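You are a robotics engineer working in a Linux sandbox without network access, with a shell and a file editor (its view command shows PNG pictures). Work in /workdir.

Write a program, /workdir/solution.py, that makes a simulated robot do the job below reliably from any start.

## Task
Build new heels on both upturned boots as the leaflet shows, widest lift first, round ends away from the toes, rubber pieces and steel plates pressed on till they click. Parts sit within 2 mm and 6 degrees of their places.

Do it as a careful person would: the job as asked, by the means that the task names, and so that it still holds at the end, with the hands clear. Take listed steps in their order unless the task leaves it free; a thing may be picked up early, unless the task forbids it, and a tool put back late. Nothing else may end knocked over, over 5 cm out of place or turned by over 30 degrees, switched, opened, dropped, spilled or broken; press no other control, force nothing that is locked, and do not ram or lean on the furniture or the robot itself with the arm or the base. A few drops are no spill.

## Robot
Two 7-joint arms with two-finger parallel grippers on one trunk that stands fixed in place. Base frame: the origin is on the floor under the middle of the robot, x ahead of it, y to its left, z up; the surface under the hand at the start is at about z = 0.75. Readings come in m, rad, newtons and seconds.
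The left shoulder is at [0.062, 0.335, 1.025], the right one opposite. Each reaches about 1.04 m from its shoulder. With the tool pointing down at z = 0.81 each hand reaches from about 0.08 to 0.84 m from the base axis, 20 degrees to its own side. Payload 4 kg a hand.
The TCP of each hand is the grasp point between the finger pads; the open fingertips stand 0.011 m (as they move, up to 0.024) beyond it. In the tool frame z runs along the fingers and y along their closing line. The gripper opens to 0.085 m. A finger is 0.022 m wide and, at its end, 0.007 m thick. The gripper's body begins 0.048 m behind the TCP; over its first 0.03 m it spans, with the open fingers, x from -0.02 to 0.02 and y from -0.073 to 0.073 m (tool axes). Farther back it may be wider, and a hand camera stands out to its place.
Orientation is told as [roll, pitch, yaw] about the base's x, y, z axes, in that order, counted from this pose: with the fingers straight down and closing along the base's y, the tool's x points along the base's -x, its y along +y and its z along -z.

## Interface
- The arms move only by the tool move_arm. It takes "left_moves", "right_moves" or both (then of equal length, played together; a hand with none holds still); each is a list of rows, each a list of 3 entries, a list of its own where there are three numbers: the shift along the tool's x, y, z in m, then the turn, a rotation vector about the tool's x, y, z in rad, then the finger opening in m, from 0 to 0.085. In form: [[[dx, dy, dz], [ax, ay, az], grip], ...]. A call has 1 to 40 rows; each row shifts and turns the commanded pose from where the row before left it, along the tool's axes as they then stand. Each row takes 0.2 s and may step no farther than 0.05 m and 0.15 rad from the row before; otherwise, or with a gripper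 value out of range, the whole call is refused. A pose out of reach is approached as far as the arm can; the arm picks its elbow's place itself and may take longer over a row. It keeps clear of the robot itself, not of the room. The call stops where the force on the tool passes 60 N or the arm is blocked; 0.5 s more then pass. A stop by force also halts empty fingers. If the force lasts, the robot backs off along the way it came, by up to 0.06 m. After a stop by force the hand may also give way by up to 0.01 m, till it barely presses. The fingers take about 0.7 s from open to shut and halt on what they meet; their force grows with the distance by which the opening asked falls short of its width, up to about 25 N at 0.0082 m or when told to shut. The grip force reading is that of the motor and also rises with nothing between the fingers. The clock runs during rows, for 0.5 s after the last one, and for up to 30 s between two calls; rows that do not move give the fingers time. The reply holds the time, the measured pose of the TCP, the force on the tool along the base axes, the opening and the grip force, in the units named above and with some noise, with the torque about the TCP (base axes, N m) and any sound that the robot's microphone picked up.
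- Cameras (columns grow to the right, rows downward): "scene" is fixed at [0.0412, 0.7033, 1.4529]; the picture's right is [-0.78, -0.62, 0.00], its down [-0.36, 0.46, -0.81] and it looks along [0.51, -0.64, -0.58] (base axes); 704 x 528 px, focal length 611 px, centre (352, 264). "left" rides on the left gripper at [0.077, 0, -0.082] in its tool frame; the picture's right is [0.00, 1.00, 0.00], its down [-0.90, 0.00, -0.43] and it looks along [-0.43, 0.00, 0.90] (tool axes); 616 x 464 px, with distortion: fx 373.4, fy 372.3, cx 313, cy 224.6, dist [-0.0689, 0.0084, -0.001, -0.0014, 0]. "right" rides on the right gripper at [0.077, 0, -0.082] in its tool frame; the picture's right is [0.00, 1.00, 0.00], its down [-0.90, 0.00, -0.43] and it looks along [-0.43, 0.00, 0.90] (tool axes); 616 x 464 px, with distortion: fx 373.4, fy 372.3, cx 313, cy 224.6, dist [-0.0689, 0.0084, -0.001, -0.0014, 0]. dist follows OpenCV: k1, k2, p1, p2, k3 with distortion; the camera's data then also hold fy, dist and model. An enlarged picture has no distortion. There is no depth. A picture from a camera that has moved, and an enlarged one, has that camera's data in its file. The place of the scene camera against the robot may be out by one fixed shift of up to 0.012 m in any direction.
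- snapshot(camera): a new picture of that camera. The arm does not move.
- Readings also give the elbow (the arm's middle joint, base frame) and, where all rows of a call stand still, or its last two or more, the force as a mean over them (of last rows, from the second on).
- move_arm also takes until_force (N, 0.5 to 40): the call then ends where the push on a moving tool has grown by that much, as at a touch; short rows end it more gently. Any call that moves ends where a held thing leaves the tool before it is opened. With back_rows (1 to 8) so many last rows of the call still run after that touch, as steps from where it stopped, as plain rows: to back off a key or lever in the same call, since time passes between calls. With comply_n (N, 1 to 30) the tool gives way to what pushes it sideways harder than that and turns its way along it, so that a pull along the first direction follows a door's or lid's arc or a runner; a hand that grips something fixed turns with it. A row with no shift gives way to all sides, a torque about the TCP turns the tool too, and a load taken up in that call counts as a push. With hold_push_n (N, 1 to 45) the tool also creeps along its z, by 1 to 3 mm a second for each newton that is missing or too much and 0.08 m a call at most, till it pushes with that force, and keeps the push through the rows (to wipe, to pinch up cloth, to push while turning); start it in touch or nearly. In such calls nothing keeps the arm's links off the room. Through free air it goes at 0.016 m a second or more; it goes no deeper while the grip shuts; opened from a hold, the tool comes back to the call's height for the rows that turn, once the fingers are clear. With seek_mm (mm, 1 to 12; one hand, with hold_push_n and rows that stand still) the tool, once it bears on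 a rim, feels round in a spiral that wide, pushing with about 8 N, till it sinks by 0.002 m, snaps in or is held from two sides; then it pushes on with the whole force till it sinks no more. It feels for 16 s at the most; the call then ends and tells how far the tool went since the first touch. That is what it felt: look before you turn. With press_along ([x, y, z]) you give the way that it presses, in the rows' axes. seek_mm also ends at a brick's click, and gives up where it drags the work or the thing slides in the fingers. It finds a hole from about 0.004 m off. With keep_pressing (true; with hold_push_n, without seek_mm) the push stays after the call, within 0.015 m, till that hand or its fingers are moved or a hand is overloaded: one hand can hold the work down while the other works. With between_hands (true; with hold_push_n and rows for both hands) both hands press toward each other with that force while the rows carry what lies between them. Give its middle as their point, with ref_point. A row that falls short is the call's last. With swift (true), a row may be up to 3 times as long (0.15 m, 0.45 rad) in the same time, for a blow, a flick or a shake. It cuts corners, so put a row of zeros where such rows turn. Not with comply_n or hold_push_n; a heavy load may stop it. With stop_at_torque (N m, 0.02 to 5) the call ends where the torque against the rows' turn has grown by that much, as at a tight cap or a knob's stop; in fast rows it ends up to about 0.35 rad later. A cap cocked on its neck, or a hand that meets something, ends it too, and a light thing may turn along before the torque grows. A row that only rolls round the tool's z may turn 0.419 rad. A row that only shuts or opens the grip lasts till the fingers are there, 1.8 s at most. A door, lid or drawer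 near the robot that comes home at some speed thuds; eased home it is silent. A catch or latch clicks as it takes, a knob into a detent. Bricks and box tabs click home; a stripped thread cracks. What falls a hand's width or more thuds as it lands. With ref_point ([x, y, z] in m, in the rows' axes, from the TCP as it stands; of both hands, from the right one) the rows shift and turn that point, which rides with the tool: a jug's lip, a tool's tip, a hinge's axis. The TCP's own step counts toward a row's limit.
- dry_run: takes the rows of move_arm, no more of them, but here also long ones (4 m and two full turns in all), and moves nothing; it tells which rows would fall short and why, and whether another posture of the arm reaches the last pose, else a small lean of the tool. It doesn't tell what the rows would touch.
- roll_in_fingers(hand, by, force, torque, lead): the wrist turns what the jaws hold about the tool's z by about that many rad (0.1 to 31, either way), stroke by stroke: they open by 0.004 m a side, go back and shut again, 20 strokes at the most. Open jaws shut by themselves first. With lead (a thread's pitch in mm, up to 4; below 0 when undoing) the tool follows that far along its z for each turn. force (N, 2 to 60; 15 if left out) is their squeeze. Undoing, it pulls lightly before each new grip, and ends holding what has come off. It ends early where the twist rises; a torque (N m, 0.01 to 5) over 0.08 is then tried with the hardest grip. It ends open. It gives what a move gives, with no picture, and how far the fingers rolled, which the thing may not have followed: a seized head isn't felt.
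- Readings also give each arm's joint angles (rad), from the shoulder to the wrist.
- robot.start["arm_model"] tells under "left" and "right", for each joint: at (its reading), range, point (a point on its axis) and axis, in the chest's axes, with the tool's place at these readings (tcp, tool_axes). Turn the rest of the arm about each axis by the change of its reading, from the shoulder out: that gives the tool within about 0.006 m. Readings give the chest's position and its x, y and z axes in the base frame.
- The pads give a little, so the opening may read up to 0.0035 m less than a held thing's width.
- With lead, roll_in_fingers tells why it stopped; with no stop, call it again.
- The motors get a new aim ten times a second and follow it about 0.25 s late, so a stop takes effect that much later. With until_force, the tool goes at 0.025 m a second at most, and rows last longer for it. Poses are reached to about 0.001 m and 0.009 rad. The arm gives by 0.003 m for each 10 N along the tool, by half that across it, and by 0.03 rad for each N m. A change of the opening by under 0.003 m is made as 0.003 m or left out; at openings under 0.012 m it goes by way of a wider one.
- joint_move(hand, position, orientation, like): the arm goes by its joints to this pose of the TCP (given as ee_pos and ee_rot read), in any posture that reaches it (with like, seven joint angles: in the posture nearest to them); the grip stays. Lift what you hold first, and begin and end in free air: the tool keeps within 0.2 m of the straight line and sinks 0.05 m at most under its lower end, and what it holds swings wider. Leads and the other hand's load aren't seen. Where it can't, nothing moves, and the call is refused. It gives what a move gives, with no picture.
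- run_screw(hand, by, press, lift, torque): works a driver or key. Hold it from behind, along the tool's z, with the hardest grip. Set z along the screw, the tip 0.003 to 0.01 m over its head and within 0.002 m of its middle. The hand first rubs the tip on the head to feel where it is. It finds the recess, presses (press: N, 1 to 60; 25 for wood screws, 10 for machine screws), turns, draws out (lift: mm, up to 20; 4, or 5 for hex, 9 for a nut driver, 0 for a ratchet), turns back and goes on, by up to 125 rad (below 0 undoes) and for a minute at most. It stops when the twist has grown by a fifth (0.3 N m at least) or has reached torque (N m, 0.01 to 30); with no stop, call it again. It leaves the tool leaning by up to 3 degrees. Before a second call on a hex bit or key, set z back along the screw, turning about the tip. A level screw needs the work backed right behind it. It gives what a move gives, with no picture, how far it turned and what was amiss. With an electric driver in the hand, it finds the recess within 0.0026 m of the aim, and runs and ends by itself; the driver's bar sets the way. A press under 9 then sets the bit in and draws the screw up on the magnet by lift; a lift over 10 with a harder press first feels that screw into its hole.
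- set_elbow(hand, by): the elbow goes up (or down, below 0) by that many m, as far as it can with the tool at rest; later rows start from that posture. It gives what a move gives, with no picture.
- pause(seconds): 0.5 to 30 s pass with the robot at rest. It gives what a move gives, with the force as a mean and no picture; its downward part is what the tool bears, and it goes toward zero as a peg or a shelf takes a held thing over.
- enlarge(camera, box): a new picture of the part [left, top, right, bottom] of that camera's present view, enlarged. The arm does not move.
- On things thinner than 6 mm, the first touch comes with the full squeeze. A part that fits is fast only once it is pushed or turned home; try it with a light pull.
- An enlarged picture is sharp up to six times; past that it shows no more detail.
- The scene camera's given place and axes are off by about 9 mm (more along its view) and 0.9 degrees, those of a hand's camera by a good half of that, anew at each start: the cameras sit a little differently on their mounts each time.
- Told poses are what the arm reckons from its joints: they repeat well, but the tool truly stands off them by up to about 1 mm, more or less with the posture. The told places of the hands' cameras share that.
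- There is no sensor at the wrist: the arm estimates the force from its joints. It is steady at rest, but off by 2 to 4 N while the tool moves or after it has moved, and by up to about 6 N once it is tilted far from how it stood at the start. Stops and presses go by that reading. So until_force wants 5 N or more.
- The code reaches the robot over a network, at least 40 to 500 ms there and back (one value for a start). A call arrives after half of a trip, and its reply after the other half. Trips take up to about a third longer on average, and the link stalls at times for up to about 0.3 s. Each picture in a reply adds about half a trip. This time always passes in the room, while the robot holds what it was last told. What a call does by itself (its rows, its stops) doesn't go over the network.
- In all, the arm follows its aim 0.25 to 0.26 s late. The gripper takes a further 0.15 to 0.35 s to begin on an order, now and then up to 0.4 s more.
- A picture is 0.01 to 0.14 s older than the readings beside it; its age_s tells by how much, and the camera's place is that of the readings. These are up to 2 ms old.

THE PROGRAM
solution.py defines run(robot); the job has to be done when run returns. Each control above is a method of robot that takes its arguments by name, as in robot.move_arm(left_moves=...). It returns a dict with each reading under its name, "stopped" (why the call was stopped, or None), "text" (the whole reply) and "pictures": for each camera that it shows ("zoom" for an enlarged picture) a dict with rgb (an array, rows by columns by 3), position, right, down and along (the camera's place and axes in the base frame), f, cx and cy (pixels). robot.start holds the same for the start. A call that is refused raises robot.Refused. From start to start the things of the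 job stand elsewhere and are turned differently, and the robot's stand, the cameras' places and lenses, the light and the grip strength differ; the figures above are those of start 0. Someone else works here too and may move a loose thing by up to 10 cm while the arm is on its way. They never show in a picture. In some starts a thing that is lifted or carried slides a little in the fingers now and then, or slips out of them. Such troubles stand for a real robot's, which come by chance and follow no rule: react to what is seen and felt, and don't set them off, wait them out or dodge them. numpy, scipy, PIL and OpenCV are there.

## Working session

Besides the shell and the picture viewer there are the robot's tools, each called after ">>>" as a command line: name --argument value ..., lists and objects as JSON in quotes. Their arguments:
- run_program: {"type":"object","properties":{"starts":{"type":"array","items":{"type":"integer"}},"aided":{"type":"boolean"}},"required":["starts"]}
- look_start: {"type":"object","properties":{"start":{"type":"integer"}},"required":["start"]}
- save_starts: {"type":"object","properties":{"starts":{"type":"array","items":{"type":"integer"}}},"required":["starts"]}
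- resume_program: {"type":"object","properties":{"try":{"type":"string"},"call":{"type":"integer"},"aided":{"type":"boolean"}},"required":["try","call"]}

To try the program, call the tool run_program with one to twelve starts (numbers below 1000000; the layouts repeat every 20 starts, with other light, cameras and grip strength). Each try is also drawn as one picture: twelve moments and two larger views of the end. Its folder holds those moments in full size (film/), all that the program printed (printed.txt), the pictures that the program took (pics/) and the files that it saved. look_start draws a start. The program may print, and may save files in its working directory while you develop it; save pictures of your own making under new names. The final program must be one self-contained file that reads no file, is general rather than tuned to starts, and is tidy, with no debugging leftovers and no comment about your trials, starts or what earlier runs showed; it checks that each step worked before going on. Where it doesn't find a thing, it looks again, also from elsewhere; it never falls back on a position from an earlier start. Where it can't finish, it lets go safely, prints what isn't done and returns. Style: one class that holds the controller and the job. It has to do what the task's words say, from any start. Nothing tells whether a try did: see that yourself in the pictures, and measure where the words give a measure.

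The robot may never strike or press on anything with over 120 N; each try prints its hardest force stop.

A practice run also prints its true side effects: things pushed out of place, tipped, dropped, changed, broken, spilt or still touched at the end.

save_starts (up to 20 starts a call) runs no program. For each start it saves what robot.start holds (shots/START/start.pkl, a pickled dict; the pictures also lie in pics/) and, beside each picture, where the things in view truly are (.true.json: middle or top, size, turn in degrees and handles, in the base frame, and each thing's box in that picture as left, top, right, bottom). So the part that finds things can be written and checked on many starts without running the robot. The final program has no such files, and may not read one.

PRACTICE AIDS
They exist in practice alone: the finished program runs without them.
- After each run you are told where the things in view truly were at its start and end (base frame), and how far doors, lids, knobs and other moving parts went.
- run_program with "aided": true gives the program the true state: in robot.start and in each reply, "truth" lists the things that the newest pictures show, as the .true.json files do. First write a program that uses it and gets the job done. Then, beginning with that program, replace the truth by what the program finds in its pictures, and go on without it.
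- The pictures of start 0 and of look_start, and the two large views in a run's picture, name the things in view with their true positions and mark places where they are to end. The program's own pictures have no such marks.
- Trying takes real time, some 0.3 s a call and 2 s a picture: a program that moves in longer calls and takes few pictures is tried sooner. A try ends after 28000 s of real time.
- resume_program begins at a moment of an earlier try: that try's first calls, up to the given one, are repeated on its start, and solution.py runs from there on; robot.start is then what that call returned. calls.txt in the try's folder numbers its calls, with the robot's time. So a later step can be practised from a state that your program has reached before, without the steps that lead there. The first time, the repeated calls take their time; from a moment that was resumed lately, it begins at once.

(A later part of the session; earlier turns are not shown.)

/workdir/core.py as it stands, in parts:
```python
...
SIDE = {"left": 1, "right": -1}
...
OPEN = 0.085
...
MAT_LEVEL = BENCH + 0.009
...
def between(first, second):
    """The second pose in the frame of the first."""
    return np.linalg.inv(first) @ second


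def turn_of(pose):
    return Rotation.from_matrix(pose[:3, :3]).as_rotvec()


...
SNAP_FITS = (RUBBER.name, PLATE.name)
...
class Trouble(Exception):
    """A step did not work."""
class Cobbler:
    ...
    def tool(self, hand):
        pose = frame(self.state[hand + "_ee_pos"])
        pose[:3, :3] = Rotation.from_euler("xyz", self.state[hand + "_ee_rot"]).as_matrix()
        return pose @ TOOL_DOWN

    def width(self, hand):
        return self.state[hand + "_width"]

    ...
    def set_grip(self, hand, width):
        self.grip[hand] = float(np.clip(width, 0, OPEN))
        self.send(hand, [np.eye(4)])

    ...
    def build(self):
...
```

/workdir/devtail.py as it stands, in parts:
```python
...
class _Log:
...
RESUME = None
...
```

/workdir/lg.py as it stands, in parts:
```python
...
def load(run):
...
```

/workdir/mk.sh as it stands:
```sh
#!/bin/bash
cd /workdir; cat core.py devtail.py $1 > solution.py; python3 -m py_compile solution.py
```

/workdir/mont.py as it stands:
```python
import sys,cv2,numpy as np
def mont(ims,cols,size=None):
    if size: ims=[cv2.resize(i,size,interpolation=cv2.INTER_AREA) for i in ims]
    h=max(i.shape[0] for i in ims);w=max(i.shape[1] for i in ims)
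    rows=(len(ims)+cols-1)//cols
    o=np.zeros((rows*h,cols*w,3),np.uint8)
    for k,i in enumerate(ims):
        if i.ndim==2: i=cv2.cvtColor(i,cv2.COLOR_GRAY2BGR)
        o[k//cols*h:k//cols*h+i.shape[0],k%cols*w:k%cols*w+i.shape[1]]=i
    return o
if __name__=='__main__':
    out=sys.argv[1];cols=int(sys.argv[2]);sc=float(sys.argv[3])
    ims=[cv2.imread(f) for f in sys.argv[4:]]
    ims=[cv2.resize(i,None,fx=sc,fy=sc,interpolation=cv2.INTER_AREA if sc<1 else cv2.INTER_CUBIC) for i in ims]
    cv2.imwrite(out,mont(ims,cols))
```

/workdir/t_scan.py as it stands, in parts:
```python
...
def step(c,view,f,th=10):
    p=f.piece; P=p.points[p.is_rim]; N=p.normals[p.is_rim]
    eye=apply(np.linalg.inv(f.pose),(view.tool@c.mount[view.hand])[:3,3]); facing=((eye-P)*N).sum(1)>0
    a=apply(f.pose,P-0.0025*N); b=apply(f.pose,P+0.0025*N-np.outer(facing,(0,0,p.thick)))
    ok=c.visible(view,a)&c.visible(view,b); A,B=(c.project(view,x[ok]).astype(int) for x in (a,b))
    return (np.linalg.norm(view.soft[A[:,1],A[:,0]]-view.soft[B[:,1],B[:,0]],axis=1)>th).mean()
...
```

```bash
cd /workdir && sed -n 420,800p core.py
```

```text
        seen = self.visible(view, coarse.reshape(-1, 3), in_hand).reshape(coarse.shape[:2])
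        seen = seen.repeat(3, axis=0).repeat(3, axis=1)[:len(ticks), :len(ticks)]
        dy, dx = np.gradient(np.log(flat + 15), axis=(0, 1))
        strength = (dx * dx + dy * dy).sum(axis=2) + 0.1 ** 2
        edges = np.dstack([(dx * dx - dy * dy).sum(axis=2) / strength, 2 * (dx * dy).sum(axis=2) / strength])
        field = np.dstack([cv2.GaussianBlur(edges, (0, 0), 0.7), self.likeness(view.hand, piece, flat) - 0.3])
        field = (field * seen[..., None]).astype(np.float32)
        yaws = np.arange(-swing, swing + 1e-6, np.radians(3 if swing < 0.3 else 6))
        scores = []
        for yaw in yaws:
            turn = frame(turn=(0, 0, yaw))
            kernel = np.zeros((2 * border + 1, 2 * border + 1, 3), np.float32)
            columns, rows = np.round(apply(turn, piece.points - piece.middle)[:, :2] / pitch + border).astype(int).T
            angles = 2 * (np.arctan2(piece.normals[:, 1], piece.normals[:, 0]) + yaw)
            kernel[rows, columns, :2] = np.c_[np.cos(angles), np.sin(angles)] / len(angles)
            corners = (piece.outline - piece.middle[:2]) @ turn[:2, :2].T / pitch + border
            inside = cv2.fillConvexPoly(np.zeros(kernel.shape[:2], np.float32), np.round(corners).astype(np.int32), 1)
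            kernel[..., 2] = inside / inside.sum()
            scores.append(cv2.matchTemplate(field, kernel, cv2.TM_CCORR))
        best, which = np.max(scores, axis=0), np.argmax(scores, axis=0)
        found = []
        while len(found) < count and best.max() > 0.3:
            row, column = np.unravel_index(best.argmax(), best.shape)
            shift = (ticks[column + border], ticks[row + border], 0)
            found.append(plane @ frame(shift, (0, 0, yaws[which[row, column]])) @ frame(-piece.middle))
            cv2.circle(best, (int(column), int(row)), int(piece.size.min() / 2 / pitch), 0, -1)
        return found

    def match_edges(self, view, piece, pose, reach, in_hand):
        """Finds, across each visible point of the piece's edges, the nearest clear edge of the picture."""
        eye = apply(np.linalg.inv(pose), (view.tool @ self.mount[view.hand])[:3, 3])
        toward = eye - piece.points
        scale = view.focal[0] / np.linalg.norm(eye - piece.middle)
        facing = (toward * piece.normals).sum(axis=1) / np.linalg.norm(toward, axis=1)
        wall = piece.is_rim * piece.thick * scale * facing
        wall *= piece.name != PLATE.name        # its bright wall mirrors the surroundings and shows no lower edge
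        tops, bottoms = (wall < 0.3) | (wall > 4), wall >= 0.3
        index = np.r_[np.flatnonzero(tops), np.flatnonzero(bottoms)]
        points = np.r_[piece.points[tops], piece.points[bottoms] - (0, 0, piece.thick)]
        seen = self.visible(view, apply(pose, points), in_hand)
        index, points = index[seen], points[seen]
        if len(index) < 12:
            return None
        normals = piece.normals[index]
        pixels = self.project(view, apply(pose, points))
        along = self.project(view, apply(pose, points + 1e-4 * np.cross((0, 0, 1), normals))) - pixels
        along /= np.linalg.norm(along, axis=1, keepdims=True)
        across = along[:, ::-1] * (-1, 1)
        span = max(reach * scale, 1.5)
        offsets = np.arange(-np.ceil(span) - 1.5, np.ceil(span) + 1.6, 0.5)
        sideways = np.array([-1.0, 0.0, 1.0])[:, None] * np.where(piece.is_rim[index], 1.5, 0.7)
        samples = (pixels + sideways[..., None] * along)[:, :, None] + offsets[:, None] * across[:, None]
        profile = np.stack([map_coordinates(view.soft[..., k], [samples[..., 1], samples[..., 0]], order=1,
                                            mode="nearest").mean(axis=0) for k in range(3)], axis=-1)
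        slope = np.linalg.norm(profile[:, 4:] - profile[:, :-4], axis=-1)
        before, middle, after = slope[:, :-2], slope[:, 1:-1], slope[:, 2:]
        score = (middle >= before) * (middle > after) * (middle > 5) * middle / (middle + 20)
        score *= np.exp(-0.5 * (offsets[3:-3] / span) ** 2) * (0.2 + self.likeness(view.hand, piece, profile[:, :-6]))
        pick = np.arange(len(index)), score.argmax(axis=1)
        bend = np.minimum(before[pick] - 2 * middle[pick] + after[pick], -1e-6)
        offset = offsets[3:-3][pick[1]] + 0.25 * np.clip((before[pick] - after[pick]) / bend, -1, 1)
        return SimpleNamespace(view=view, points=points, index=index, across=across, scale=scale,
                               pixels=pixels + offset[:, None] * across, offset=offset,
                               weight=(score[pick] > 0) * middle[pick] / (middle[pick] + 20))

    def misfit(self, match, pose, mount=None):
        return ((self.project(match.view, apply(pose, match.points), mount) - match.pixels) * match.across).sum(axis=1)

    def fit(self, views, piece, guess, lean=0.005, height=0.01, reach=0.002, in_hand=False):
        """Refines a pose on the edges in the views; lean and height tell how far these may differ from the guess."""
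        prior = 1 / np.array([0.05, 0.05, height, *np.broadcast_to(lean, 2), 1, 0.3]) ** 2
        change = np.zeros(7)

        def pose_of(values):
            return guess @ frame(piece.middle + values[:3], values[3:6]) @ frame(-piece.middle)

        def errors(values):
            return np.concatenate([self.misfit(match, pose_of(values)) + values[6] for match in matches])

        for span in np.geomspace(reach, 0.0005, 4):
            matches = [m for m in (self.match_edges(v, piece, pose_of(change), span, in_hand) for v in views) if m]
            if not matches:
                return None
            weight = np.concatenate([match.weight for match in matches])
            soft = np.concatenate([np.full(len(m.weight), max(0.4 * span * m.scale, 0.4)) for m in matches])
            for _ in range(4):
                error = errors(change)
                jacobian = np.array([(errors(change + 1e-6 * axis) - error) / 1e-6 for axis in np.eye(7)]).T
                weighted = jacobian.T * (weight / (1 + (error / soft) ** 2) ** 2)
                change -= np.linalg.solve(weighted @ jacobian + np.diag(prior), weighted @ error + prior * change)
        pose = pose_of(change)
        seen, hit = np.zeros((2, len(matches), len(piece.points)), bool)
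        for k, match in enumerate(matches):
            close = abs(self.misfit(match, pose) + change[6]) < max((0.0001 + 0.0002 * len(views)) * match.scale, 0.7)
            match.weight = match.weight * close
            seen[k, match.index] = True
            hit[k, match.index[match.weight > 0]] = True
        face = apply(pose, piece.middle + np.r_[0.7 * (piece.points - piece.middle)[piece.is_rim]])
        pixels = self.project(matches[0].view, face[self.visible(matches[0].view, face, in_hand)]).astype(int)
        colour = np.median(matches[0].view.soft[pixels[:, 1], pixels[:, 0]], axis=0) if len(pixels) else np.zeros(3)
        return SimpleNamespace(piece=piece, pose=pose, matches=matches, seen=seen.any(axis=0).mean(),
                               quality=hit.sum() / seen.sum(), likeness=self.likeness(views[0].hand, piece, colour))

    @staticmethod
    def sound(fits, strict=0.0):
        """The fits that can be trusted, the best first."""
        good = [f for f in fits if f and f.seen > 0.6 and f.quality > f.piece.least + strict and f.likeness > 0.25]
        return sorted(good, key=lambda fit: -fit.quality * fit.seen)

    def find(self, view, piece, around, radius, swing=np.pi, count=1, strict=0.0, in_hand=False, **freedom):
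        """The sound fits of the piece near a pose, the best first."""
        guesses = self.candidates(view, piece, around, radius, swing, count + 1, in_hand)
        fits = [self.fit([view], piece, guess, in_hand=in_hand, **freedom) for guess in guesses]
        return self.sound(fits, strict)[:count]

    def find_leaning(self, view, piece, around, radius, swing, leans, **options):
        """The sound fits of a piece that may lean in one of these ways, the best first."""
        fits = []
        for lean in leans:
            fits += self.find(view, piece, turned(around, piece.middle, lean), radius, swing, **options)
            if fits and fits[-1].quality > 0.9:
                break
        return sorted(fits, key=lambda fit: -fit.quality)

    def laid_on(self, view, fit, rest):
        """The fitted pose, slid along the line of sight into the plane of the pose rest; a slight lean is dropped.

        One picture tells little of the distance, least of all for the small, bright plate.
        """
        middle = fit.piece.middle
        eye = between(rest, view.tool @ self.mount[view.hand])[:3, 3]
        local = between(rest, fit.pose)
        ray = apply(local, middle) - eye
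        turn = turn_of(local if lean_of(local) > 0.12 else level(local))
        return rest @ frame(eye - ray * eye[2] / ray[2], turn) @ frame(-middle)

    def scan(self, view, piece, top, **options):
        """The fits of the piece anywhere in the picture, with its top face at about this height."""
        camera = view.tool @ self.mount[view.hand]
        drop = camera[2, 3] - top
        middle = camera[:3, 3] - camera[:3, 2] * drop / camera[2, 2]
        return self.find(view, piece, frame(middle - piece.middle), 0.8 * drop, count=3, height=0.008, **options)

    def patches(self, view, piece):
        """Patches of the piece's colour on the board that nothing else accounts for, as poses with y along them."""
        hand, pitch = view.hand, 0.0015
        ahead, outward = np.meshgrid(*[np.arange(low + 0.012, high - 0.012, pitch) for low, high in BOARD.T])
        grid = apply(self.seat[hand], np.dstack([ahead, SIDE[hand] * outward, 0 * ahead]))
        grid[..., 2] = self.mat_level(hand) + 0.01
        pixels = self.project(view, grid.reshape(-1, 3)).reshape(*ahead.shape, 2).astype(np.float32)
        flat = cv2.remap(view.soft, pixels, None, cv2.INTER_LINEAR)
        bright = self.colour_features(hand, flat)[..., 0] > piece.colour[0] - piece.spread[0]
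        mask = (bright | (piece is not PLATE)) & (self.likeness(hand, piece, flat) > 0.6)
        boxes = [(pose, box) for pose, box in self.obstacles(hand, piece) if box is not BASE or piece is RUBBER]
        mask[mask] = self.visible(view, grid[mask]) & self.in_sight(view, grid[mask], boxes, 0.0015)
        count, labels = cv2.connectedComponents(cv2.erode(mask.astype(np.uint8), np.ones((2, 2), np.uint8)))
        found = []
        for points in sorted((grid[labels == label] for label in range(1, count)), key=len, reverse=True):
            if len(points) * pitch ** 2 > 0.05 * piece.size.prod():
                x, y = np.linalg.eigh(np.cov(points[:, :2].T))[1][:, 0]
                found.append(frame(points.mean(axis=0), (0, 0, np.arctan2(y, x))))
        return found

    def is_face_down(self, view, piece, pose):
        """Whether the plate shows its pins, or the rubber piece no tread."""
        def brightness(xs, ys):
            columns, rows = self.project(view, apply(pose, [(x, y, 0) for x, y in product(xs, ys)])).T
            return np.log(map_coordinates(view.soft.mean(axis=2), [rows, columns], order=1) + 5)

        if piece is PLATE:
            ticks = np.linspace(-0.002, 0.002, 9)
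            self.note("pins", [brightness(x + ticks, y + ticks).std() * 100 for x, y, _ in PIN_HOLES])
            return np.mean([brightness(x + ticks, y + ticks).std() for x, y, _ in PIN_HOLES]) > 0.05
        across = np.linspace(-0.018, 0.018, 25)
        tread = np.median(brightness((0.0075, 0.0135), across)) - np.median(brightness((0.0105,), across))
        self.note("tread", tread)
        return piece is RUBBER and tread < 0.05

    def note(self, *things):
        pass

    # Finding the work

    def survey(self):
        """Finds two of each part and gives each hand those on its side."""
        found = {piece.name: [] for piece in LAYERS}

        def take_in(view):
            for piece in LAYERS:
                known = found[piece.name]
                if len(known) < 2:
                    for fit in self.scan(view, piece, MAT_LEVEL + BLOCK_HEIGHT + piece.thick, strict=0.12):
                        if all(np.linalg.norm(between(pose, fit.pose)[:2, 3]) > 0.12 for pose in known):
                            known.append(level(fit.pose))

        def missing():
            return [name for name, known in found.items() if len(known) < 2]

        for hand in SIDE:
            take_in(self.view(hand, self.robot.start["pictures"][hand]))
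        for (y, x), hand in product(product((0.2, 0.35, 0.08), (0.45, 0.55, 0.35)), SIDE):
            if missing():
                self.travel(hand, frame((x, SIDE[hand] * y, BENCH + 0.4)) @ TOOL_DOWN)
                take_in(self.look(hand))
        if missing():
            raise Trouble("not found twice: " + ", ".join(missing()))
        for name, known in found.items():
            for hand, pose in zip(SIDE, sorted(known[:2], key=lambda pose: -pose[1, 3])):
                self.home[hand, name] = pose

    def calibrate(self, hand):
        """Finds how the camera really sits on the hand, from views of the lying parts from several sides."""
        pieces = LAYERS[:4]
        middle = np.mean([apply(self.home[hand, p.name], p.middle) for p in pieces], axis=0)
        sightings, views = [], []

        def unpack(values):
            mount = self.mount[hand] @ frame(values[:3], values[3:6])
            return mount, [self.home[hand, p.name] @ frame(v[:3], (0, 0, v[3]))
                           for p, v in zip(pieces, values[6:].reshape(-1, 4))]

        def errors(values):
            mount, poses = unpack(values)
            return [self.misfit(match, poses[k], mount) * np.sqrt(match.weight) for k, match in sightings]

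        def enough():
            return len({id(match.view) for _, match in sightings}) >= 5 and len(sightings) >= 10

        values = np.zeros(6 + 4 * len(pieces))
        for yaw, tilt, distance in [(0, 0.4, 0.31), (0.25, -0.2, 0.34), (0.5, 0.2, 0.31), (1, -0.2, 0.34),
                                    (1, 0.35, 0.31), (0.75, 0.1, 0.33), (0.5, -0.2, 0.35), (0.2, 0.2, 0.33)]:
            self.travel(hand, self.viewpoint(hand, middle, distance, SIDE[hand] * yaw * np.pi, tilt))
            views.append(self.look(hand))
            for k, piece in enumerate(pieces):
                fits = self.find(views[-1], piece, self.home[hand, piece.name], 0.035, 0.35, strict=0.15, lean=0.02)
                sightings += [(k, fit.matches[0]) for fit in fits]
            while enough():
                values = least_squares(lambda v: np.concatenate(errors(v) + [10 * v]), values,
                                       loss="soft_l1", f_scale=0.5, x_scale=0.001).x
                spread = [np.sqrt(np.mean(error ** 2)) for error in errors(values)]
                if max(spread) < 0.7:
                    break
                sightings.pop(int(np.argmax(spread)))
            if enough():
                break
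        else:
            raise Trouble(f"the {hand} camera could not be calibrated")
        self.note("calibrated", hand, values[:6] * 1000, len(sightings), max(spread))
        self.mount[hand], poses = unpack(values)
        self.calibrated.add(hand)
        for piece, pose in zip(pieces, poses):
            self.home[hand, piece.name] = pose
        plate = self.home[hand, PLATE.name]
        plate = raised(plate, self.block_level(hand) + PLATE.thick - plate[2, 3])
        fits = [(fit.quality, self.laid_on(view, fit, plate))
                for view in views for fit in self.find(view, PLATE, plate, 0.035, 0.35)]
        self.home[hand, PLATE.name] = max(fits, key=lambda pair: pair[0])[1] if fits else plate
        self.place.update({key: pose for key, pose in self.home.items() if key[0] == hand})
        self.note("homes", *[self.home[hand, p.name] for p in LAYERS])

    def block_level(self, hand):
        """The height of the blocks that the parts lie on, as this hand's camera sees it."""
        return np.median([self.home[hand, piece.name][2, 3] - piece.thick for piece in LAYERS[:4]])

    def mat_level(self, hand):
        return self.block_level(hand) - BLOCK_HEIGHT

    def top(self, hand):
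        """The uppermost finished layer of a heel and its height over the seat."""
        layers = LAYERS[:self.done[hand]]
        return (layers or [SEAT])[-1], sum(layer.thick for layer in layers)

    def find_boots(self, hand):
        """Finds the two heels, side by side, from above; they stand between the two sets of parts."""
        middle = np.mean([self.home[side, name][:3, 3] for side in SIDE for name in SNAP_FITS], axis=0)
        for x, y, tilt in [(0, 0, 0.1), (-0.08, 0, 0.4), (0.06, 0, 0.2),
                           (0, 0.1, 0.2), (0, -0.1, 0.2), (-0.15, 0, 0.2)]:
            self.travel(hand, self.viewpoint(hand, (middle[0] + x, middle[1] + y, SEAT_LEVEL), 0.25, np.pi, tilt))
            view = self.look(hand)
            seats = [[raised(level(fit.pose), -height) for fit in self.scan(view, piece, SEAT_LEVEL + height)]
                     for piece, height in map(self.top, SIDE)]
            self.note("boots", *seats[0])
            for left, right in product(*seats):
                gap = between(left, right)
                abreast = abs(yaw_of(gap)) < 0.2 and abs(gap[0, 3]) < 0.03 and -0.2 < gap[1, 3] < -0.08
                if abreast and left[1, 3] > right[1, 3]:
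                    self.seat = {"left": left, "right": right}
                    return
        raise Trouble("the boots were not found")

    def goal(self, hand):
        """The place of the layer that this hand adds next."""
        return raised(self.seat[hand], self.top(hand)[1] + LAYERS[self.done[hand]].thick)

    def is_on_heel(self, hand, pose):
        """Whether the next layer, in this pose, seems to have its holes on the pegs or its pins in the holes."""
        piece = LAYERS[self.done[hand]]
        error = between(self.goal(hand) @ frame(piece.middle), pose @ frame(piece.middle))
        slack = 0.002 if piece is PLATE else 0.0
        return (np.linalg.norm(error[:2, 3]) < 0.003 + slack and abs(yaw_of(error)) < 0.1 and lean_of(error) < 0.25
                and -0.004 < error[2, 3] < self.entry(hand) - 0.001 + slack)

    def entry(self, hand):
        """How high over its place the next layer is when its holes meet the pegs or its pins the holes."""
        return PIN_LENGTH if LAYERS[self.done[hand]] is PLATE else PEG_HEIGHT - self.top(hand)[1]

    def measure(self, hand, piece, guess):
        """Looks at a lying piece from close by, from two places if it is off its block; gives its pose or None."""
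        target, width = self.grasp(hand, piece, guess)
        self.grip[hand] = min(width + 0.02, OPEN)
        hover = target @ frame((0, 0, -0.06))
        self.travel(hand, hover)
        views = [self.look(hand)]
        fits = self.find(views[0], piece, level(guess), 0.03, 0.35, strict=-0.1)
        self.note("measured", hand, *fits)
        if fits and fits[0].quality > 0.8 and self.is_on_block(hand, piece, fits[0].pose):
            return self.laid_on(views[0], fits[0], self.home[hand, piece.name])
        asides = [hover @ frame(shift) for shift in [(-0.045, 0, 0), (0, 0.05, 0), (0, -0.05, 0), (-0.07, 0, -0.2)]]
        self.travel(hand, max(asides, key=lambda pose: self.clearance(hand, piece, pose, self.grip[hand])))
        views.append(self.look(hand))
        starts = [guess] + [fit.pose for fit in fits]
        fits = self.sound([self.fit(views, piece, level(pose), reach=0.003) for pose in starts], -0.05)
        self.note("joint", hand, *fits)
        quality = fits[0].quality if fits else 0
        if quality < 0.85:
            freedom = {"lean": 0.15, "reach": 0.003}
            rough = self.find_leaning(views[0], piece, level(guess), 0.03, 0.35, LEANS[1:], strict=-0.1, **freedom)
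            starts = [guess] + [fit.pose for fit in rough[:4]]
            leaning = self.sound([self.fit(views, piece, pose, **freedom) for pose in starts], -0.05)
            self.note("leaning", hand, *leaning)
            if leaning and leaning[0].quality > quality + 0.08:
                fits = leaning
        return fits[0].pose if fits else None

    def is_on_block(self, hand, piece, pose):
        offset = between(self.home[hand, piece.name], pose)[:3, 3]
        return np.linalg.norm(offset[:2]) < 0.012 and abs(offset[2]) < 0.006 and lean_of(pose) < 0.08

    def sightings(self, view, piece, patches):
        """The poses in which the picture may show the lost piece, the likeliest first."""
        hand = view.hand
        other = next(side for side in SIDE if side != hand)
        options = {"strict": -0.1, "lean": 0.2, "reach": 0.004}
        fits = [fit for patch in patches[:2] for fit in self.find_leaning(
            view, piece, frame(patch[:3, 3] - piece.middle), 0.03, np.pi, LEANS, **options)[:1]]
        for top in (self.mat_level(hand) + 0.004, self.seat[hand][2, 3] + PEG_HEIGHT - 0.006):
            fits += self.scan(view, piece, top + piece.thick, **options)
        self.note("search", hand, *patches, *fits)
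        known = [apply(self.place[other, piece.name], piece.middle)]
        for fit in sorted(fits, key=lambda fit: -fit.quality * fit.likeness):
            middle = apply(fit.pose, piece.middle)
            on_boots = self.gap(hand, piece, middle - (0, 0, 0.04)) < 0
            plausible = on_boots if middle[2] > BENCH + 0.08 else self.is_on_board(hand, middle, -0.02)
            if plausible and np.linalg.norm((known - middle)[:, :2], axis=1).min() > 0.025:
                known.append(middle)
                yield fit.pose

    def search(self, hand, piece, near):
        """Looks for a lost piece from above, ever farther from this point, and yields where it may be.

        A patch of its colour that shows no outline may be the piece on its edge, and is pulled over.
        """
        grid = [self.beside(hand, x, y, 0) for x, y in product((-0.12, 0.0, 0.14), (-0.06, 0.08, 0.2))]
        spots = [near] + sorted(grid, key=lambda point: np.linalg.norm((point - near)[:2]))
        for _ in range(len(spots)):
            x, y, _ = spots.pop(0)
            try:
                self.travel(hand, self.viewpoint(hand, (x, y, MAT_LEVEL), 0.36, np.pi, 0.42))
            except Trouble:
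                continue
            view = self.look(hand)
            patches = self.patches(view, piece)
            yield from self.sightings(view, piece, patches)
            for patch in patches[:1]:
                if np.linalg.norm(patch[:2, 3] - (x, y)) < 0.025:
                    self.drag(hand, piece, patch)
                spots.insert(0, patch[:3, 3])

    def locate(self, hand, piece):
        """Brings the open hand over the piece and measures it, searching for it if it is not where it was."""
        last = self.place[hand, piece.name]
```

```bash
cd /workdir && sed -n 800,1194p core.py
```

```text
        last = self.place[hand, piece.name]
        for guess in chain([] if hand in self.lost else [last], self.search(hand, piece, apply(last, piece.middle))):
            pose = self.measure(hand, piece, guess)
            if pose is not None:
                self.note("located", between(self.goal(hand), pose))
                self.place[hand, piece.name] = pose
                self.lost.discard(hand)
                return pose
        raise Trouble(f"the {hand} {piece.name} is nowhere to be seen")

    # Handling

    def hold(self, hand, piece, overhang, way=0):
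        """The tool in a piece's frame, and the span, for one of four ways to take it; the first is for fitting."""
        outward = np.pi + SIDE[hand] * np.pi / 2
        middle = (piece.box[1, 0] if piece is PLATE else 0.011, 0, 0)
        across = [(middle, piece.size[1], yaw) for yaw in (np.pi, 0)]
        along = [(piece.middle, piece.size[0], yaw) for yaw in (outward, -outward)]
        point, width, yaw = (along + across if piece is PLATE else across + along)[way]
        height = self.tip(width) + self.extra[hand] - piece.thick - overhang
        return frame(np.add(point, (0, 0, height)), (0, 0, yaw)) @ TOOL_DOWN, width

    def pinch(self, hand, piece, pose, way, lean, overhang):
        """The tool pose that takes the lying piece with level fingertips, the span, and how far the piece slopes."""
        tool, width = self.hold(hand, piece, overhang, way)
        tool = pose @ tool
        x, y, slope = tool[:3, 1] * (1, 1, np.sign(tool[2, 1]))
        point = apply(tool, (0, 0, self.tip(width) + self.extra[hand])) - (0, 0, slope * width / 2)
        point[2] = max(point[2], self.mat_level(hand))
        width = width * np.hypot(x, y) + piece.thick * slope
        corner = np.array([-np.clip(lean / 0.6, -1, 1) * 0.011, 0, self.tip(width) + self.extra[hand]])
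        return frame(point, (0, 0, np.arctan2(-x, y))) @ TOOL_DOWN @ frame(turn=(0, lean, 0)) @ frame(-corner), width, slope

    def grasp(self, hand, piece, pose):
        """The tool pose that takes the lying piece and keeps off all else, and the span that it grips."""
        overhang = piece.overhang if self.is_on_block(hand, piece, pose) else -0.0005
        options = []
        for lean, way in product((0, 0.3, 0.6, -0.3, 0.9, -0.6), np.roll(range(4), -self.misses)):
            tool, width, slope = self.pinch(hand, piece, pose, way, lean, overhang)
            if abs(self.wrist_after(hand, tool)[0]) < 2.95:
                room = self.clearance(hand, piece, tool, min(width + 0.02, OPEN))
                options.append((round(room - 0.01 * max(slope - 0.25, 0), 3), -len(options), room, tool, width))
        _, _, room, tool, width = max(options, key=lambda option: option[:2])
        self.note("grasp", room, _, tool @ TOOL_DOWN)
        if room < -0.003:
            self.drag(hand, piece, pose @ frame(piece.middle))
        return tool, width

    def drag(self, hand, piece, pose):
        """Presses the shut fingertips on a piece that can't be gripped as it lies, and draws it onto the free mat."""
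        start = pose[:3, 3]
        free = self.beside(hand, *FREE_SPOT, start[2])
        ways = [np.array([np.cos(angle), np.sin(angle), 0]) for angle in np.arange(16) * np.pi / 8]

        def merit(way):
            room = np.mean([min(self.gap(hand, piece, (start + far * way) * (1, 1, 0) + (0, 0, MAT_LEVEL + 0.006)), 0.04)
                            for far in (0.025, 0.05)])
            return (room + 0.015 * abs(way @ pose[:3, 0]) - 0.1 * np.linalg.norm(start + 0.05 * way - free)
                    - (not self.is_on_board(hand, start + 0.05 * way, 0.03)))

        way = max(ways, key=merit)
        tools = [frame(start, (0, 0, yaw)) @ TOOL_DOWN @ frame(turn=(0, lean, 0)) @ frame((0, 0, -self.tip(0)))
                 for lean, yaw in product((0, 0.3, -0.3, 0.6, -0.6, 0.9), np.arange(8) * np.pi / 4)]
        room, _, tool = max((min(self.clearance(hand, piece, frame(far * way) @ tool, 0) for far in (0, 0.05)), -k, tool)
                            for k, tool in enumerate(tools) if abs(self.wrist_after(hand, tool)[0]) < 2.95)
        self.note("drag", start * 1000, way, room, tool @ TOOL_DOWN)
        if room < -0.003:
            raise Trouble(f"the {hand} {piece.name} is out of the fingers' reach")
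        self.grip[hand] = 0.0
        self.travel(hand, tool @ frame((0, 0, -0.07)))
        self.move(hand, tool @ frame((0, 0, 0.02)), step=0.01, rest=0, until_force=8)
        self.note("touched", between(tool, self.tool(hand)), self.state[hand + "_contact_force"])
        down = (self.tool(hand)[:3, :3].T @ (0, 0, -1)).tolist()
        self.move(hand, frame(0.05 * way) @ self.tool(hand), step=0.004, hold_push_n=6, press_along=down)
        self.note("dragged", between(tool, self.tool(hand)), self.state[hand + "_contact_force"], self.state["stopped"])
        self.rise(hand, 0.03)
        self.place[hand, piece.name] = frame(start + 0.05 * way - piece.middle)
        self.lost.add(hand)
        raise Trouble(f"the {hand} {piece.name} had to be drawn into the open")

    def pick(self, hand, piece):
        """Takes the piece that the hand has just located, and tells whether it lay face down."""
        pose = self.place[hand, piece.name]
        target, width = self.grasp(hand, piece, pose)
        self.grip[hand] = min(width + 0.02, OPEN)
        self.misses += 1
        if np.linalg.norm(between(target, self.tool(hand))[:2, 3]) > 0.035:
            self.travel(hand, target @ frame((0, 0, -0.06)))
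        self.go(hand, target @ frame((0, 0, -0.03)), rest=0)
        if self.move(hand, target, step=0.01, until_force=15):
            short = -between(target, self.tool(hand))[2, 3]
            if short > 0.003:
                raise Trouble(f"something is in the way of the fingers at the {hand} {piece.name}")
            target = target @ frame((0, 0, -max(short, 0) - 0.002))
        self.settle(hand, target, [(0, 0, self.tip(width))], 0.001)
        view = self.look(hand)
        fits = self.find(view, piece, pose, 0.01, 0.1, strict=-0.1)
        seen = self.laid_on(view, fits[0], pose) if fits else None
        self.note("before grip", *fits, fits and between(pose, seen))
        if seen is None or np.linalg.norm(between(pose, seen)[:3, 3]) > 0.005:
            raise Trouble(f"the {hand} {piece.name} is no longer between the fingers")
        self.take(hand, piece, seen, width)
        self.check_held(hand, self.look(hand))
        return self.is_face_down(view, piece, seen)

    def take(self, hand, piece, pose, width):
        """Shuts the fingers on the piece, which lies between them in this pose, and lifts it."""
        self.set_grip(hand, 0)
        self.note("gripped", self.width(hand), width, between(self.tool(hand) @ TOOL_DOWN, pose))
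        if not -0.007 < self.width(hand) - width < 0.004:
            raise Trouble(f"the fingers did not close well on the {hand} {piece.name}")
        self.held[hand] = piece, between(self.tool(hand), pose)
        self.misses, self.clicked = 0, False
        self.go(hand, raised(self.tool(hand), 0.02) @ frame((0, 0, -0.01)), step=0.02)

    def check_held(self, hand, view):
        """Measures how the piece now lies in the fingers and tells how far it has slid; it may also have swung."""
        piece, pose = self.held[hand]
        closing = pose[1, :3]
        fits = self.find_leaning(view, as_held(piece, view.width), view.tool @ pose, 0.012, 0.1,
                                 [swing * closing for swing in (0, 0.15, -0.15, 0.3, -0.3, 0.5, -0.5)],
                                 strict=-0.05, in_hand=True, lean=0.04 + 0.16 * abs(closing[:2]), reach=0.003)
        if not fits or view.width < 0.008:
            raise Trouble(f"the {hand} {piece.name} is not seen in the fingers")
        seen = self.laid_on(view, fits[0], view.tool @ pose) if piece is PLATE else fits[0].pose
        self.held[hand] = piece, between(view.tool, seen)
        self.note("held", hand, fits[0], between(TOOL_DOWN, self.held[hand][1]), self.overhang(hand))
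        return np.linalg.norm(apply(seen, piece.middle) - apply(view.tool @ pose, piece.middle))

    def overhang(self, hand):
        """How far the fingertips stand out beyond the underside of the held piece."""
        piece, pose = self.held[hand]
        half, reach = self.width(hand) / 2, self.tip(self.width(hand)) + self.extra[hand]
        corners = [(x, y, reach) for x in (-0.011, 0.011) for y in (-half, half)]
        return -piece.thick - apply(np.linalg.inv(pose), corners)[:, 2].min()

    def check_hold_fits(self, hand):
        piece, pose = self.held[hand]
        error = pose @ self.hold(hand, piece, piece.overhang)[0]
        if np.linalg.norm(turn_of(error)) > 0.3 or self.overhang(hand) > min(self.entry(hand) - 0.0018, 0.012):
            raise Trouble(f"the {hand} {piece.name} lies badly in the fingers")

    def release(self, hand):
        """Opens the fingers and draws them back."""
        self.set_grip(hand, self.width(hand) + 0.014)
        self.held.pop(hand, None)
        self.move(hand, self.tool(hand) @ frame((0, 0, -0.05)), step=0.025)

    def put_back(self, hand, yaws=(0, 0.8, -0.8, 1.6, -1.6, np.pi)):
        """Sets the held piece level on its block, turned by the first of these angles that the hand has room for."""
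        piece = self.held[hand][0]

        def room(place):
            tool = self.carrying(hand, place, 0)
            return (round(self.clearance(hand, piece, raised(tool, 0.004), self.width(hand) + 0.014), 3)
                    - (abs(self.wrist_after(hand, tool)[0]) > 2.95))

        if piece is PLATE:                  # its pins have to straddle the block
            yaws = [yaw for yaw in yaws if abs(np.sin(2 * yaw)) < 0.1]
        place = max((turned(self.home[hand, piece.name], piece.middle, (0, 0, yaw)) for yaw in yaws), key=room)
        self.travel(hand, self.carrying(hand, place, 0.02))
        with suppress(Trouble):
            self.check_held(hand, self.look(hand))
        self.settle(hand, self.carrying(hand, place, 0.012), [apply(self.held[hand][1], piece.middle)], 0.001)
        self.move(hand, self.carrying(hand, place, -0.01), step=0.003, rest=0, until_force=8)
        self.note("put back", between(place, self.tool(hand) @ self.held[hand][1]))
        self.place[hand, piece.name] = place
        self.release(hand)

    def turn_over(self, hand, piece):
        """Takes the held piece anew from the side, tips it past upright and lets it fall onto its other face."""
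        self.put_back(hand, (SIDE[hand] * np.pi / 2, -SIDE[hand] * np.pi / 2))
        pose = self.locate(hand, piece)
        ways = (2, 3) if piece is PLATE else (0, 1)
        side, width, _ = max((self.pinch(hand, piece, pose, way, 1.1, 0.005) for way in ways),
                             key=lambda pinch: -SIDE[hand] * pinch[0][1, 2])
        self.grip[hand] = width + 0.02
        self.travel(hand, raised(side, 0.04))
        self.move(hand, side @ frame((0, 0, 0.004)), step=0.01, until_force=15)
        self.take(hand, piece, pose, width)
        spot = self.beside(hand, FREE_SPOT[0] - 0.02, FREE_SPOT[1] + 0.04, self.mat_level(hand))
        tool = frame(spot - side[:3, 3]) @ side @ frame(turn=(0, -1.87, 0))
        rim = np.r_[piece.points, piece.points - (0, 0, piece.thick)]
        tool = raised(tool, spot[2] + 0.002 - apply(tool @ self.held[hand][1], rim)[:, 2].min())
        tool = raised(tool, 0.002 - self.clearance(hand, piece, tool, width))
        self.travel(hand, raised(tool, 0.025))
        self.move(hand, tool, step=0.01, until_force=12)
        self.note("tipping", self.tool(hand) @ self.held[hand][1], self.state["stopped"])
        self.release(hand)
        self.place[hand, piece.name] = frame(spot - piece.middle)
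        self.lost.add(hand)

    def free_hand(self, hand):
        """Leaves the hand empty and in free air; what it still holds goes back on its block."""
        while hand in self.held:
            self.call("pause", seconds=1.0)
            piece, pose = self.held[hand]
            if self.width(hand) < 0.008:
                self.place[hand, piece.name] = self.tool(hand) @ pose
                self.lost.add(hand)
                del self.held[hand]
            else:
                self.put_back(hand)
        self.set_grip(hand, max(self.width(hand) + 0.014, 0.04))
        self.rise(hand, 0.04)

    # Building

    def check_heel(self, hand, view):
        """Measures the top of the heel in a view from above and tells whether it was found."""
        below, height = self.top(hand)
        fits = self.find(view, below, raised(self.seat[hand], height), 0.012, 0.1, strict=-0.1,
                         height=0.01 if below is SEAT else 0.001)
        if fits:
            self.note("below", hand, fits[0], between(self.seat[hand], fits[0].pose))
            seen = raised(level(fits[0].pose), -height)
            if below is SEAT:
                self.seat[hand] = seen
            elif below is RUBBER or np.linalg.norm(between(self.seat[hand], seen)[:2, 3]) > 0.002:
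                self.seat[hand] = raised(seen, self.seat[hand][2, 3] - seen[2, 3])
        return bool(fits)

    def carrying(self, hand, place, height):
        """The tool pose that has the held piece this high over a place."""
        return raised(place, height) @ np.linalg.inv(self.held[hand][1])

    def carry(self, hand, piece, target):
        """Brings the held piece low over the board to the free mat behind the boot, and only there up to the heel."""
        start = self.tool(hand)
        if start[2, 3] < self.seat[hand][2, 3] and lean_of(start @ TOOL_DOWN) < 0.1:
            outward = SIDE[hand] * between(self.seat[hand], start)[1, 3]
            way = [frame(self.beside(hand, FREE_SPOT[0], y, start[2, 3]) - start[:3, 3]) @ start
                   for y in (max(outward, 0.072), 0.072)]
            if all(self.clearance(hand, piece, pose, self.width(hand)) > 0.001 for pose in way):
                self.go(hand, *way, rest=0)
        self.travel(hand, target)

    def feel_pins(self, hand):
        """Sets the plate's pins down beside their holes, to feel how high it sits in the fingers."""
        piece, pose = self.held[hand]
        beside = self.carrying(hand, self.goal(hand) @ frame((0.005, 0, 0)), PIN_LENGTH)
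        self.go(hand, raised(beside, 0.005))
        if not self.move(hand, raised(beside, -0.011), step=0.002, rest=0, until_force=10):
            raise Trouble(f"the {hand} {piece.name} meets no heel")
        ray = apply(pose, piece.middle) - self.mount[hand][:3, 3]
        self.note("felt", self.tool(hand)[2, 3] - beside[2, 3], self.state[hand + "_contact_force"])
        self.held[hand] = piece, frame(ray / ray[2] * (self.tool(hand)[2, 3] - beside[2, 3])) @ pose
        self.rise(hand, 0.005)

    def aim(self, hand, piece):
        """Brings the piece, as it now lies in the fingers, just over the pegs or the holes."""
        height = self.entry(hand) + 0.005
        for look in range(4):
            self.go(hand, self.carrying(hand, self.goal(hand), height), step=0.02)
            slid = self.check_held(hand, self.look(hand))
            self.check_hold_fits(hand)
            if piece is not PLATE or (look and slid < 0.0008):
                break
            self.feel_pins(hand)
        holes = [(x, y, -piece.thick) for x, y, _ in (PIN_HOLES if piece is PLATE else PEG_HOLES)]
        self.settle(hand, self.carrying(hand, self.goal(hand), height), apply(self.held[hand][1], holes), 0.0005)
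        self.note("aimed", between(self.goal(hand), self.tool(hand) @ self.held[hand][1]))

    def has_entered(self, hand, piece):
        """Whether the lowered piece has sunk onto the pegs or into the holes."""
        height = self.tool(hand)[2, 3] - self.carrying(hand, self.goal(hand), 0)[2, 3]
        if self.width(hand) < 0.008:
            raise Trouble(f"the {hand} {piece.name} slipped out of the fingers")
        if height < -0.004:
            raise Trouble(f"the {hand} {piece.name} meets no heel")
        return self.clicked or height < (self.entry(hand) + max(self.overhang(hand), 0.0015)) / 2

    def put_on(self, hand, piece):
        """Lowers the held piece onto the pegs, or with its pins into their holes, and lets go of it there."""
        self.check_hold_fits(hand)
        behind = (-0.035, -0.015 * SIDE[hand], 0) if piece is PLATE else (-0.05, 0, 0)
        for _ in range(3):
            self.carry(hand, piece, self.carrying(hand, self.goal(hand) @ frame(behind), self.entry(hand) + 0.03))
            view = self.look(hand)
            self.check_held(hand, view)
            if self.check_heel(hand, view):
                break
            self.find_boots(hand)
        else:
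            raise Trouble(f"the {hand} heel is not seen")
        self.go(hand, self.carrying(hand, self.goal(hand), self.entry(hand) + 0.02), rest=0)
        for _ in range(3):
            self.aim(hand, piece)
            self.move(hand, self.carrying(hand, self.goal(hand), -0.007), step=0.002, rest=0, until_force=10)
            self.note("lowered", between(self.goal(hand), self.tool(hand) @ self.held[hand][1]), self.state[hand + "_contact_force"], self.clicked)
            if not self.has_entered(hand, piece):
                self.send(hand, [np.eye(4)] * 3, hold_push_n=30 if piece.name in SNAP_FITS else 12, seek_mm=4)
                self.note("sought", between(self.goal(hand), self.tool(hand) @ self.held[hand][1]), self.state["stopped"], self.clicked)
            if self.has_entered(hand, piece):
                self.place[hand, piece.name] = self.goal(hand)
                self.release(hand)
                return
            self.rise(hand, 0.005)
        raise Trouble(f"the {hand} {piece.name} does not go on")

    def press(self, hand, piece, force):
        """Pushes the piece down with the fingertips, which straddle the pegs; tells how high over its place it lies."""
        width = 0.0 if piece is PLATE else 0.02
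        self.grip[hand] = width
        tool = self.hold(hand, piece, 0)[0]
        tool[2, 3] = self.tip(width) + self.extra[hand]
        target = self.goal(hand) @ tool
        self.travel(hand, raised(target, self.entry(hand) + 0.015))
        self.set_grip(hand, width)
        self.go(hand, raised(target, self.entry(hand) + 0.003))
        self.move(hand, raised(target, -0.02), step=0.003, rest=0, until_force=force)
        self.call("pause", seconds=0.5)
        self.note("pressed", between(target, self.tool(hand)), self.state[hand + "_contact_force"], self.width(hand), self.clicked)
        gap = self.tool(hand)[2, 3] - target[2, 3]
        self.rise(hand, self.entry(hand) + 0.015)
        return gap

    def secure(self, hand, piece):
        """Presses the piece on; tells whether it then lies on the layer below and, if a snap fit, has clicked."""
        snaps = piece.name in SNAP_FITS
        for force in (32, 40, 45) if snaps else (20, 32):
            gap = self.press(hand, piece, force)
            if abs(gap) < 0.003 and (self.clicked or not snaps):
                self.extra[hand] += gap / 2
                return True
        return False

    def add_layer(self, hand, piece):
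        """Fits one piece; after each mishap it finds the piece anew and goes on from how it lies."""
        self.misses, self.clicked = 0, False
        troubled = jammed = False
        for attempt in range(20):
            try:
                if troubled:
                    self.free_hand(hand)
                    troubled = False
                pose = self.locate(hand, piece)
                if not jammed and (self.clicked or self.is_on_heel(hand, pose)):
                    if self.secure(hand, piece):
                        self.done[hand] += 1
                        return
                    jammed = True
                    continue
                jammed = False
                face_down = self.pick(hand, piece)
                if piece.name in SNAP_FITS and not self.is_on_block(hand, piece, pose):
                    self.put_back(hand)
                elif face_down and attempt:
                    self.turn_over(hand, piece)
                else:
                    self.put_on(hand, piece)
            except (Trouble, self.robot.Refused) as trouble:
                print(f"Trying again: {trouble}.")
                self.note("TROUBLE", trouble)
                troubled = True
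        self.free_hand(hand)

    def build(self):
        for count, piece in enumerate(LAYERS):
            for hand in SIDE:
                if self.done[hand] == count:
                    self.add_layer(hand, piece)
                    self.park(hand)
        if min(self.done.values()) < len(LAYERS):
            raise Trouble("a piece could not be fitted")

    def run(self):
        try:
            self.survey()
            for hand in SIDE:
                self.park(hand)
            for hand in SIDE:
                self.calibrate(hand)
                self.park(hand)
            self.find_boots("left")
            self.build()
            print("Both heels are built.")
        except (Trouble, self.robot.Refused) as trouble:
            print(f"Stopped: {trouble}.")
            self.give_up()

    def give_up(self):
        """Lets go safely and tells what is not done."""
        for hand in SIDE:
            for step in (self.free_hand, self.park):
                try:
                    step(hand)
                except (Trouble, self.robot.Refused) as trouble:
                    print(f"While clearing the hands: {trouble}.")
            if self.done[hand] < len(LAYERS):
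                print(f"Not done on the {hand} boot:", ", ".join(piece.name for piece in LAYERS[self.done[hand]:]))


def run(robot):
    Cobbler(robot).run()
```

```bash
cd /workdir && cat > x_drop2.py <<'EOF'
import os
START = int(os.getcwd().split('start')[-1].split('_')[0])
rng = np.random.default_rng(START)
TRUE = {'wide lift': 'wide heel', 'medium lift': 'medium heel', 'narrow lift': 'narrow heel', 'rubber piece': 'rubber top', 'steel plate': 'steel heel'}
class Drop(Dev):
    """test only: lets a piece go on its way to the heel, once for each piece named in PLAN"""
    spot = None
    def note(self, *things):
        super().note(*things)
    def call(self, control, **a):
        r = super().call(control, **a)
        if control == 'snapshot' and 'truth' in r and getattr(self, 'watch', None):
            hand, piece = self.watch
            for t in r['truth']:
                if t['name'].startswith(TRUE[piece.name]) and (t['centre'][1] - (self.seat['left'][1, 3] + self.seat['right'][1, 3]) / 2) * SIDE[hand] > -0.03:
                    now = (np.round(1000 * (np.array(t['centre']) - np.r_[self.seat[hand][:2, 3], MAT_LEVEL]) * (1, SIDE[hand], 1)).tolist(), round(t['yaw']), round(t['tilt']))
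                    if now != getattr(self, 'last', None): self.note('   TRUTH', hand, piece.name, str(now))
                    self.last = now
        return r
    def send(self, hand, steps, **options):
        if self.spot is None:
            return super().send(hand, steps, **options)
        if len(steps) <= self.spot:
            self.spot -= len(steps)
            return super().send(hand, steps, **options)
        k = self.spot; self.spot = None
        steps = steps[:k + 3]
        rows = [[step[:3, 3].tolist(), turn_of(step).tolist(), float(self.grip[hand]) if i < k else min(self.width(hand) + 0.012, OPEN)] for i, step in enumerate(steps + [np.eye(4)] * 4)]
        self.call("move_arm", **{hand + "_moves": rows})
        self.note('DROPPED at row', k, len(steps), between(self.seat[hand], self.tool(hand)))
        self.set_grip(hand, 0)
        self.watch = hand, self.held[hand][0]
        raise Trouble('dropped')
    def carry(self, hand, piece, target):
        key = hand, piece.name
        self.dropped = getattr(self, 'dropped', ())
        if START >= 5000 and key not in self.dropped and (piece.name in SNAP_FITS or rng.uniform() < 0.35):
            self.spot = int(rng.integers(0, 11))
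        self.dropped += (key,)
        super().carry(hand, piece, target)
        self.spot = None
    def add_layer(self, hand, piece):
        self.watch = None
        self.note('=====', hand, piece.name)
        super().add_layer(hand, piece)
        self.note('===== end', hand, piece.name, self.done[hand])
def run(robot):
    global _out
    _out = open('notes.txt', 'w')
    if RESUME:
        folder = '/workdir/runs/' + RESUME[0]
        robot.start = _pk.load(open(folder + '/log.pkl', 'rb'))[2]
        log = _Log(robot); log.n = RESUME[1]
        c = Drop(log)
        vars(c).update(_pk.load(open(folder + '/ck%d.pkl' % RESUME[1], 'rb')))
        c.state = log.pause(seconds=0.5)
        return c.build()
    Drop(_Log(robot)).run()
EOF
./mk.sh x_drop2.py && ls runs | tail -5; cat st.py; cat lg.py
```

```text
016_start2
016_start3
016_start4
016_start7
016_start9
import sys,glob,re,numpy as np
b=int(sys.argv[1])
for d in sorted(glob.glob(f'runs/{b:03d}_start*'),key=lambda d:int(d.split('start')[1])):
    T=open(d+'/notes.txt').read().split('\n')
    def vals(key,k=3): return [np.array(re.search(r'<(.*?)\|',l)[1].split(),float) for l in T if re.match(r'#\d+ '+key+' ',l)]
    print(d.split('_')[1],'unw',sum('unwinding' in l for l in T),'seek',sum(' sought' in l for l in T),'trouble',sum('TROUBLE' in l for l in T),'leaning',sum(' leaning ' in l for l in T),
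      'felt',[round(float(l.split()[2])*1000,1) for l in T if ' felt ' in l],'low',[float(v[2]) for v in vals('lowered')],'press',[float(v[2]) for v in vals('pressed')])
    print('     on heel',[v.tolist() for v in vals('located') if abs(v[2])<30][-2:],'minq',min([float(re.search(r' q([\d.]+)',l)[1]) for l in T if re.match(r'#\d+ joint \w+ \w',l)]),min([float(re.search(r' q([\d.]+)',l)[1]) for l in T if re.match(r'#\d+ held \w+ \w',l)]),min([float(re.search(r' q([\d.]+)',l)[1]) for l in T if re.match(r'#\d+ below \w+ \w',l)]),min([float(re.search(r' q([\d.]+)',l)[1]) for l in T if re.match(r'#\d+ before grip \w',l)]))
import pickle,glob,cv2,numpy as np,sys
from mont import mont
def folder(run):
    a,_,b=str(run).partition('.')
    return glob.glob(f'runs/{int(a):03d}_start{b or "*"}')[0]
def load(run):
    d=folder(run); f=open(d+'/log.pkl','rb'); L=[]
    while True:
        try: L.append(pickle.load(f))
        except Exception: break
    import re
    m=re.search(r'^RESUME=\("(\d+)_start(\d+)",(\d+)\)',open(d+'/solution.py').read(),re.M)
    if m: L=load(m[1]+'.'+m[2])[:int(m[3])+1]+L[1:]
    return L
def pics(L): return [(i,list(r['pictures'].values())[0]) for i,(k,a,r) in enumerate(L) if k in('snapshot','enlarge')]
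if __name__=='__main__':
    L=load(sys.argv[1]); P=pics(L)
    if sys.argv[2].startswith('-'): P=P[int(sys.argv[2]):]
    elif ':' in sys.argv[2]: a,b=map(int,sys.argv[2].split(':')); P=[p for p in P if a<=p[0]<=b]
    else: P=[p for p in P if str(p[0]) in sys.argv[2].split(',')]
    sc=float(sys.argv[3]) if len(sys.argv)>3 else .75
    ims=[]
    for i,p in P:
        im=cv2.resize(cv2.cvtColor(p['rgb'],cv2.COLOR_RGB2BGR),None,fx=sc,fy=sc,interpolation=cv2.INTER_AREA if sc<1 else cv2.INTER_CUBIC); cv2.putText(im,str(i),(5,20),0,.6,(0,255,255),2); ims.append(im)
    cv2.imwrite('v/a.jpg',mont(ims,min(len(ims),max(1,int(1900/616/sc)))))
```

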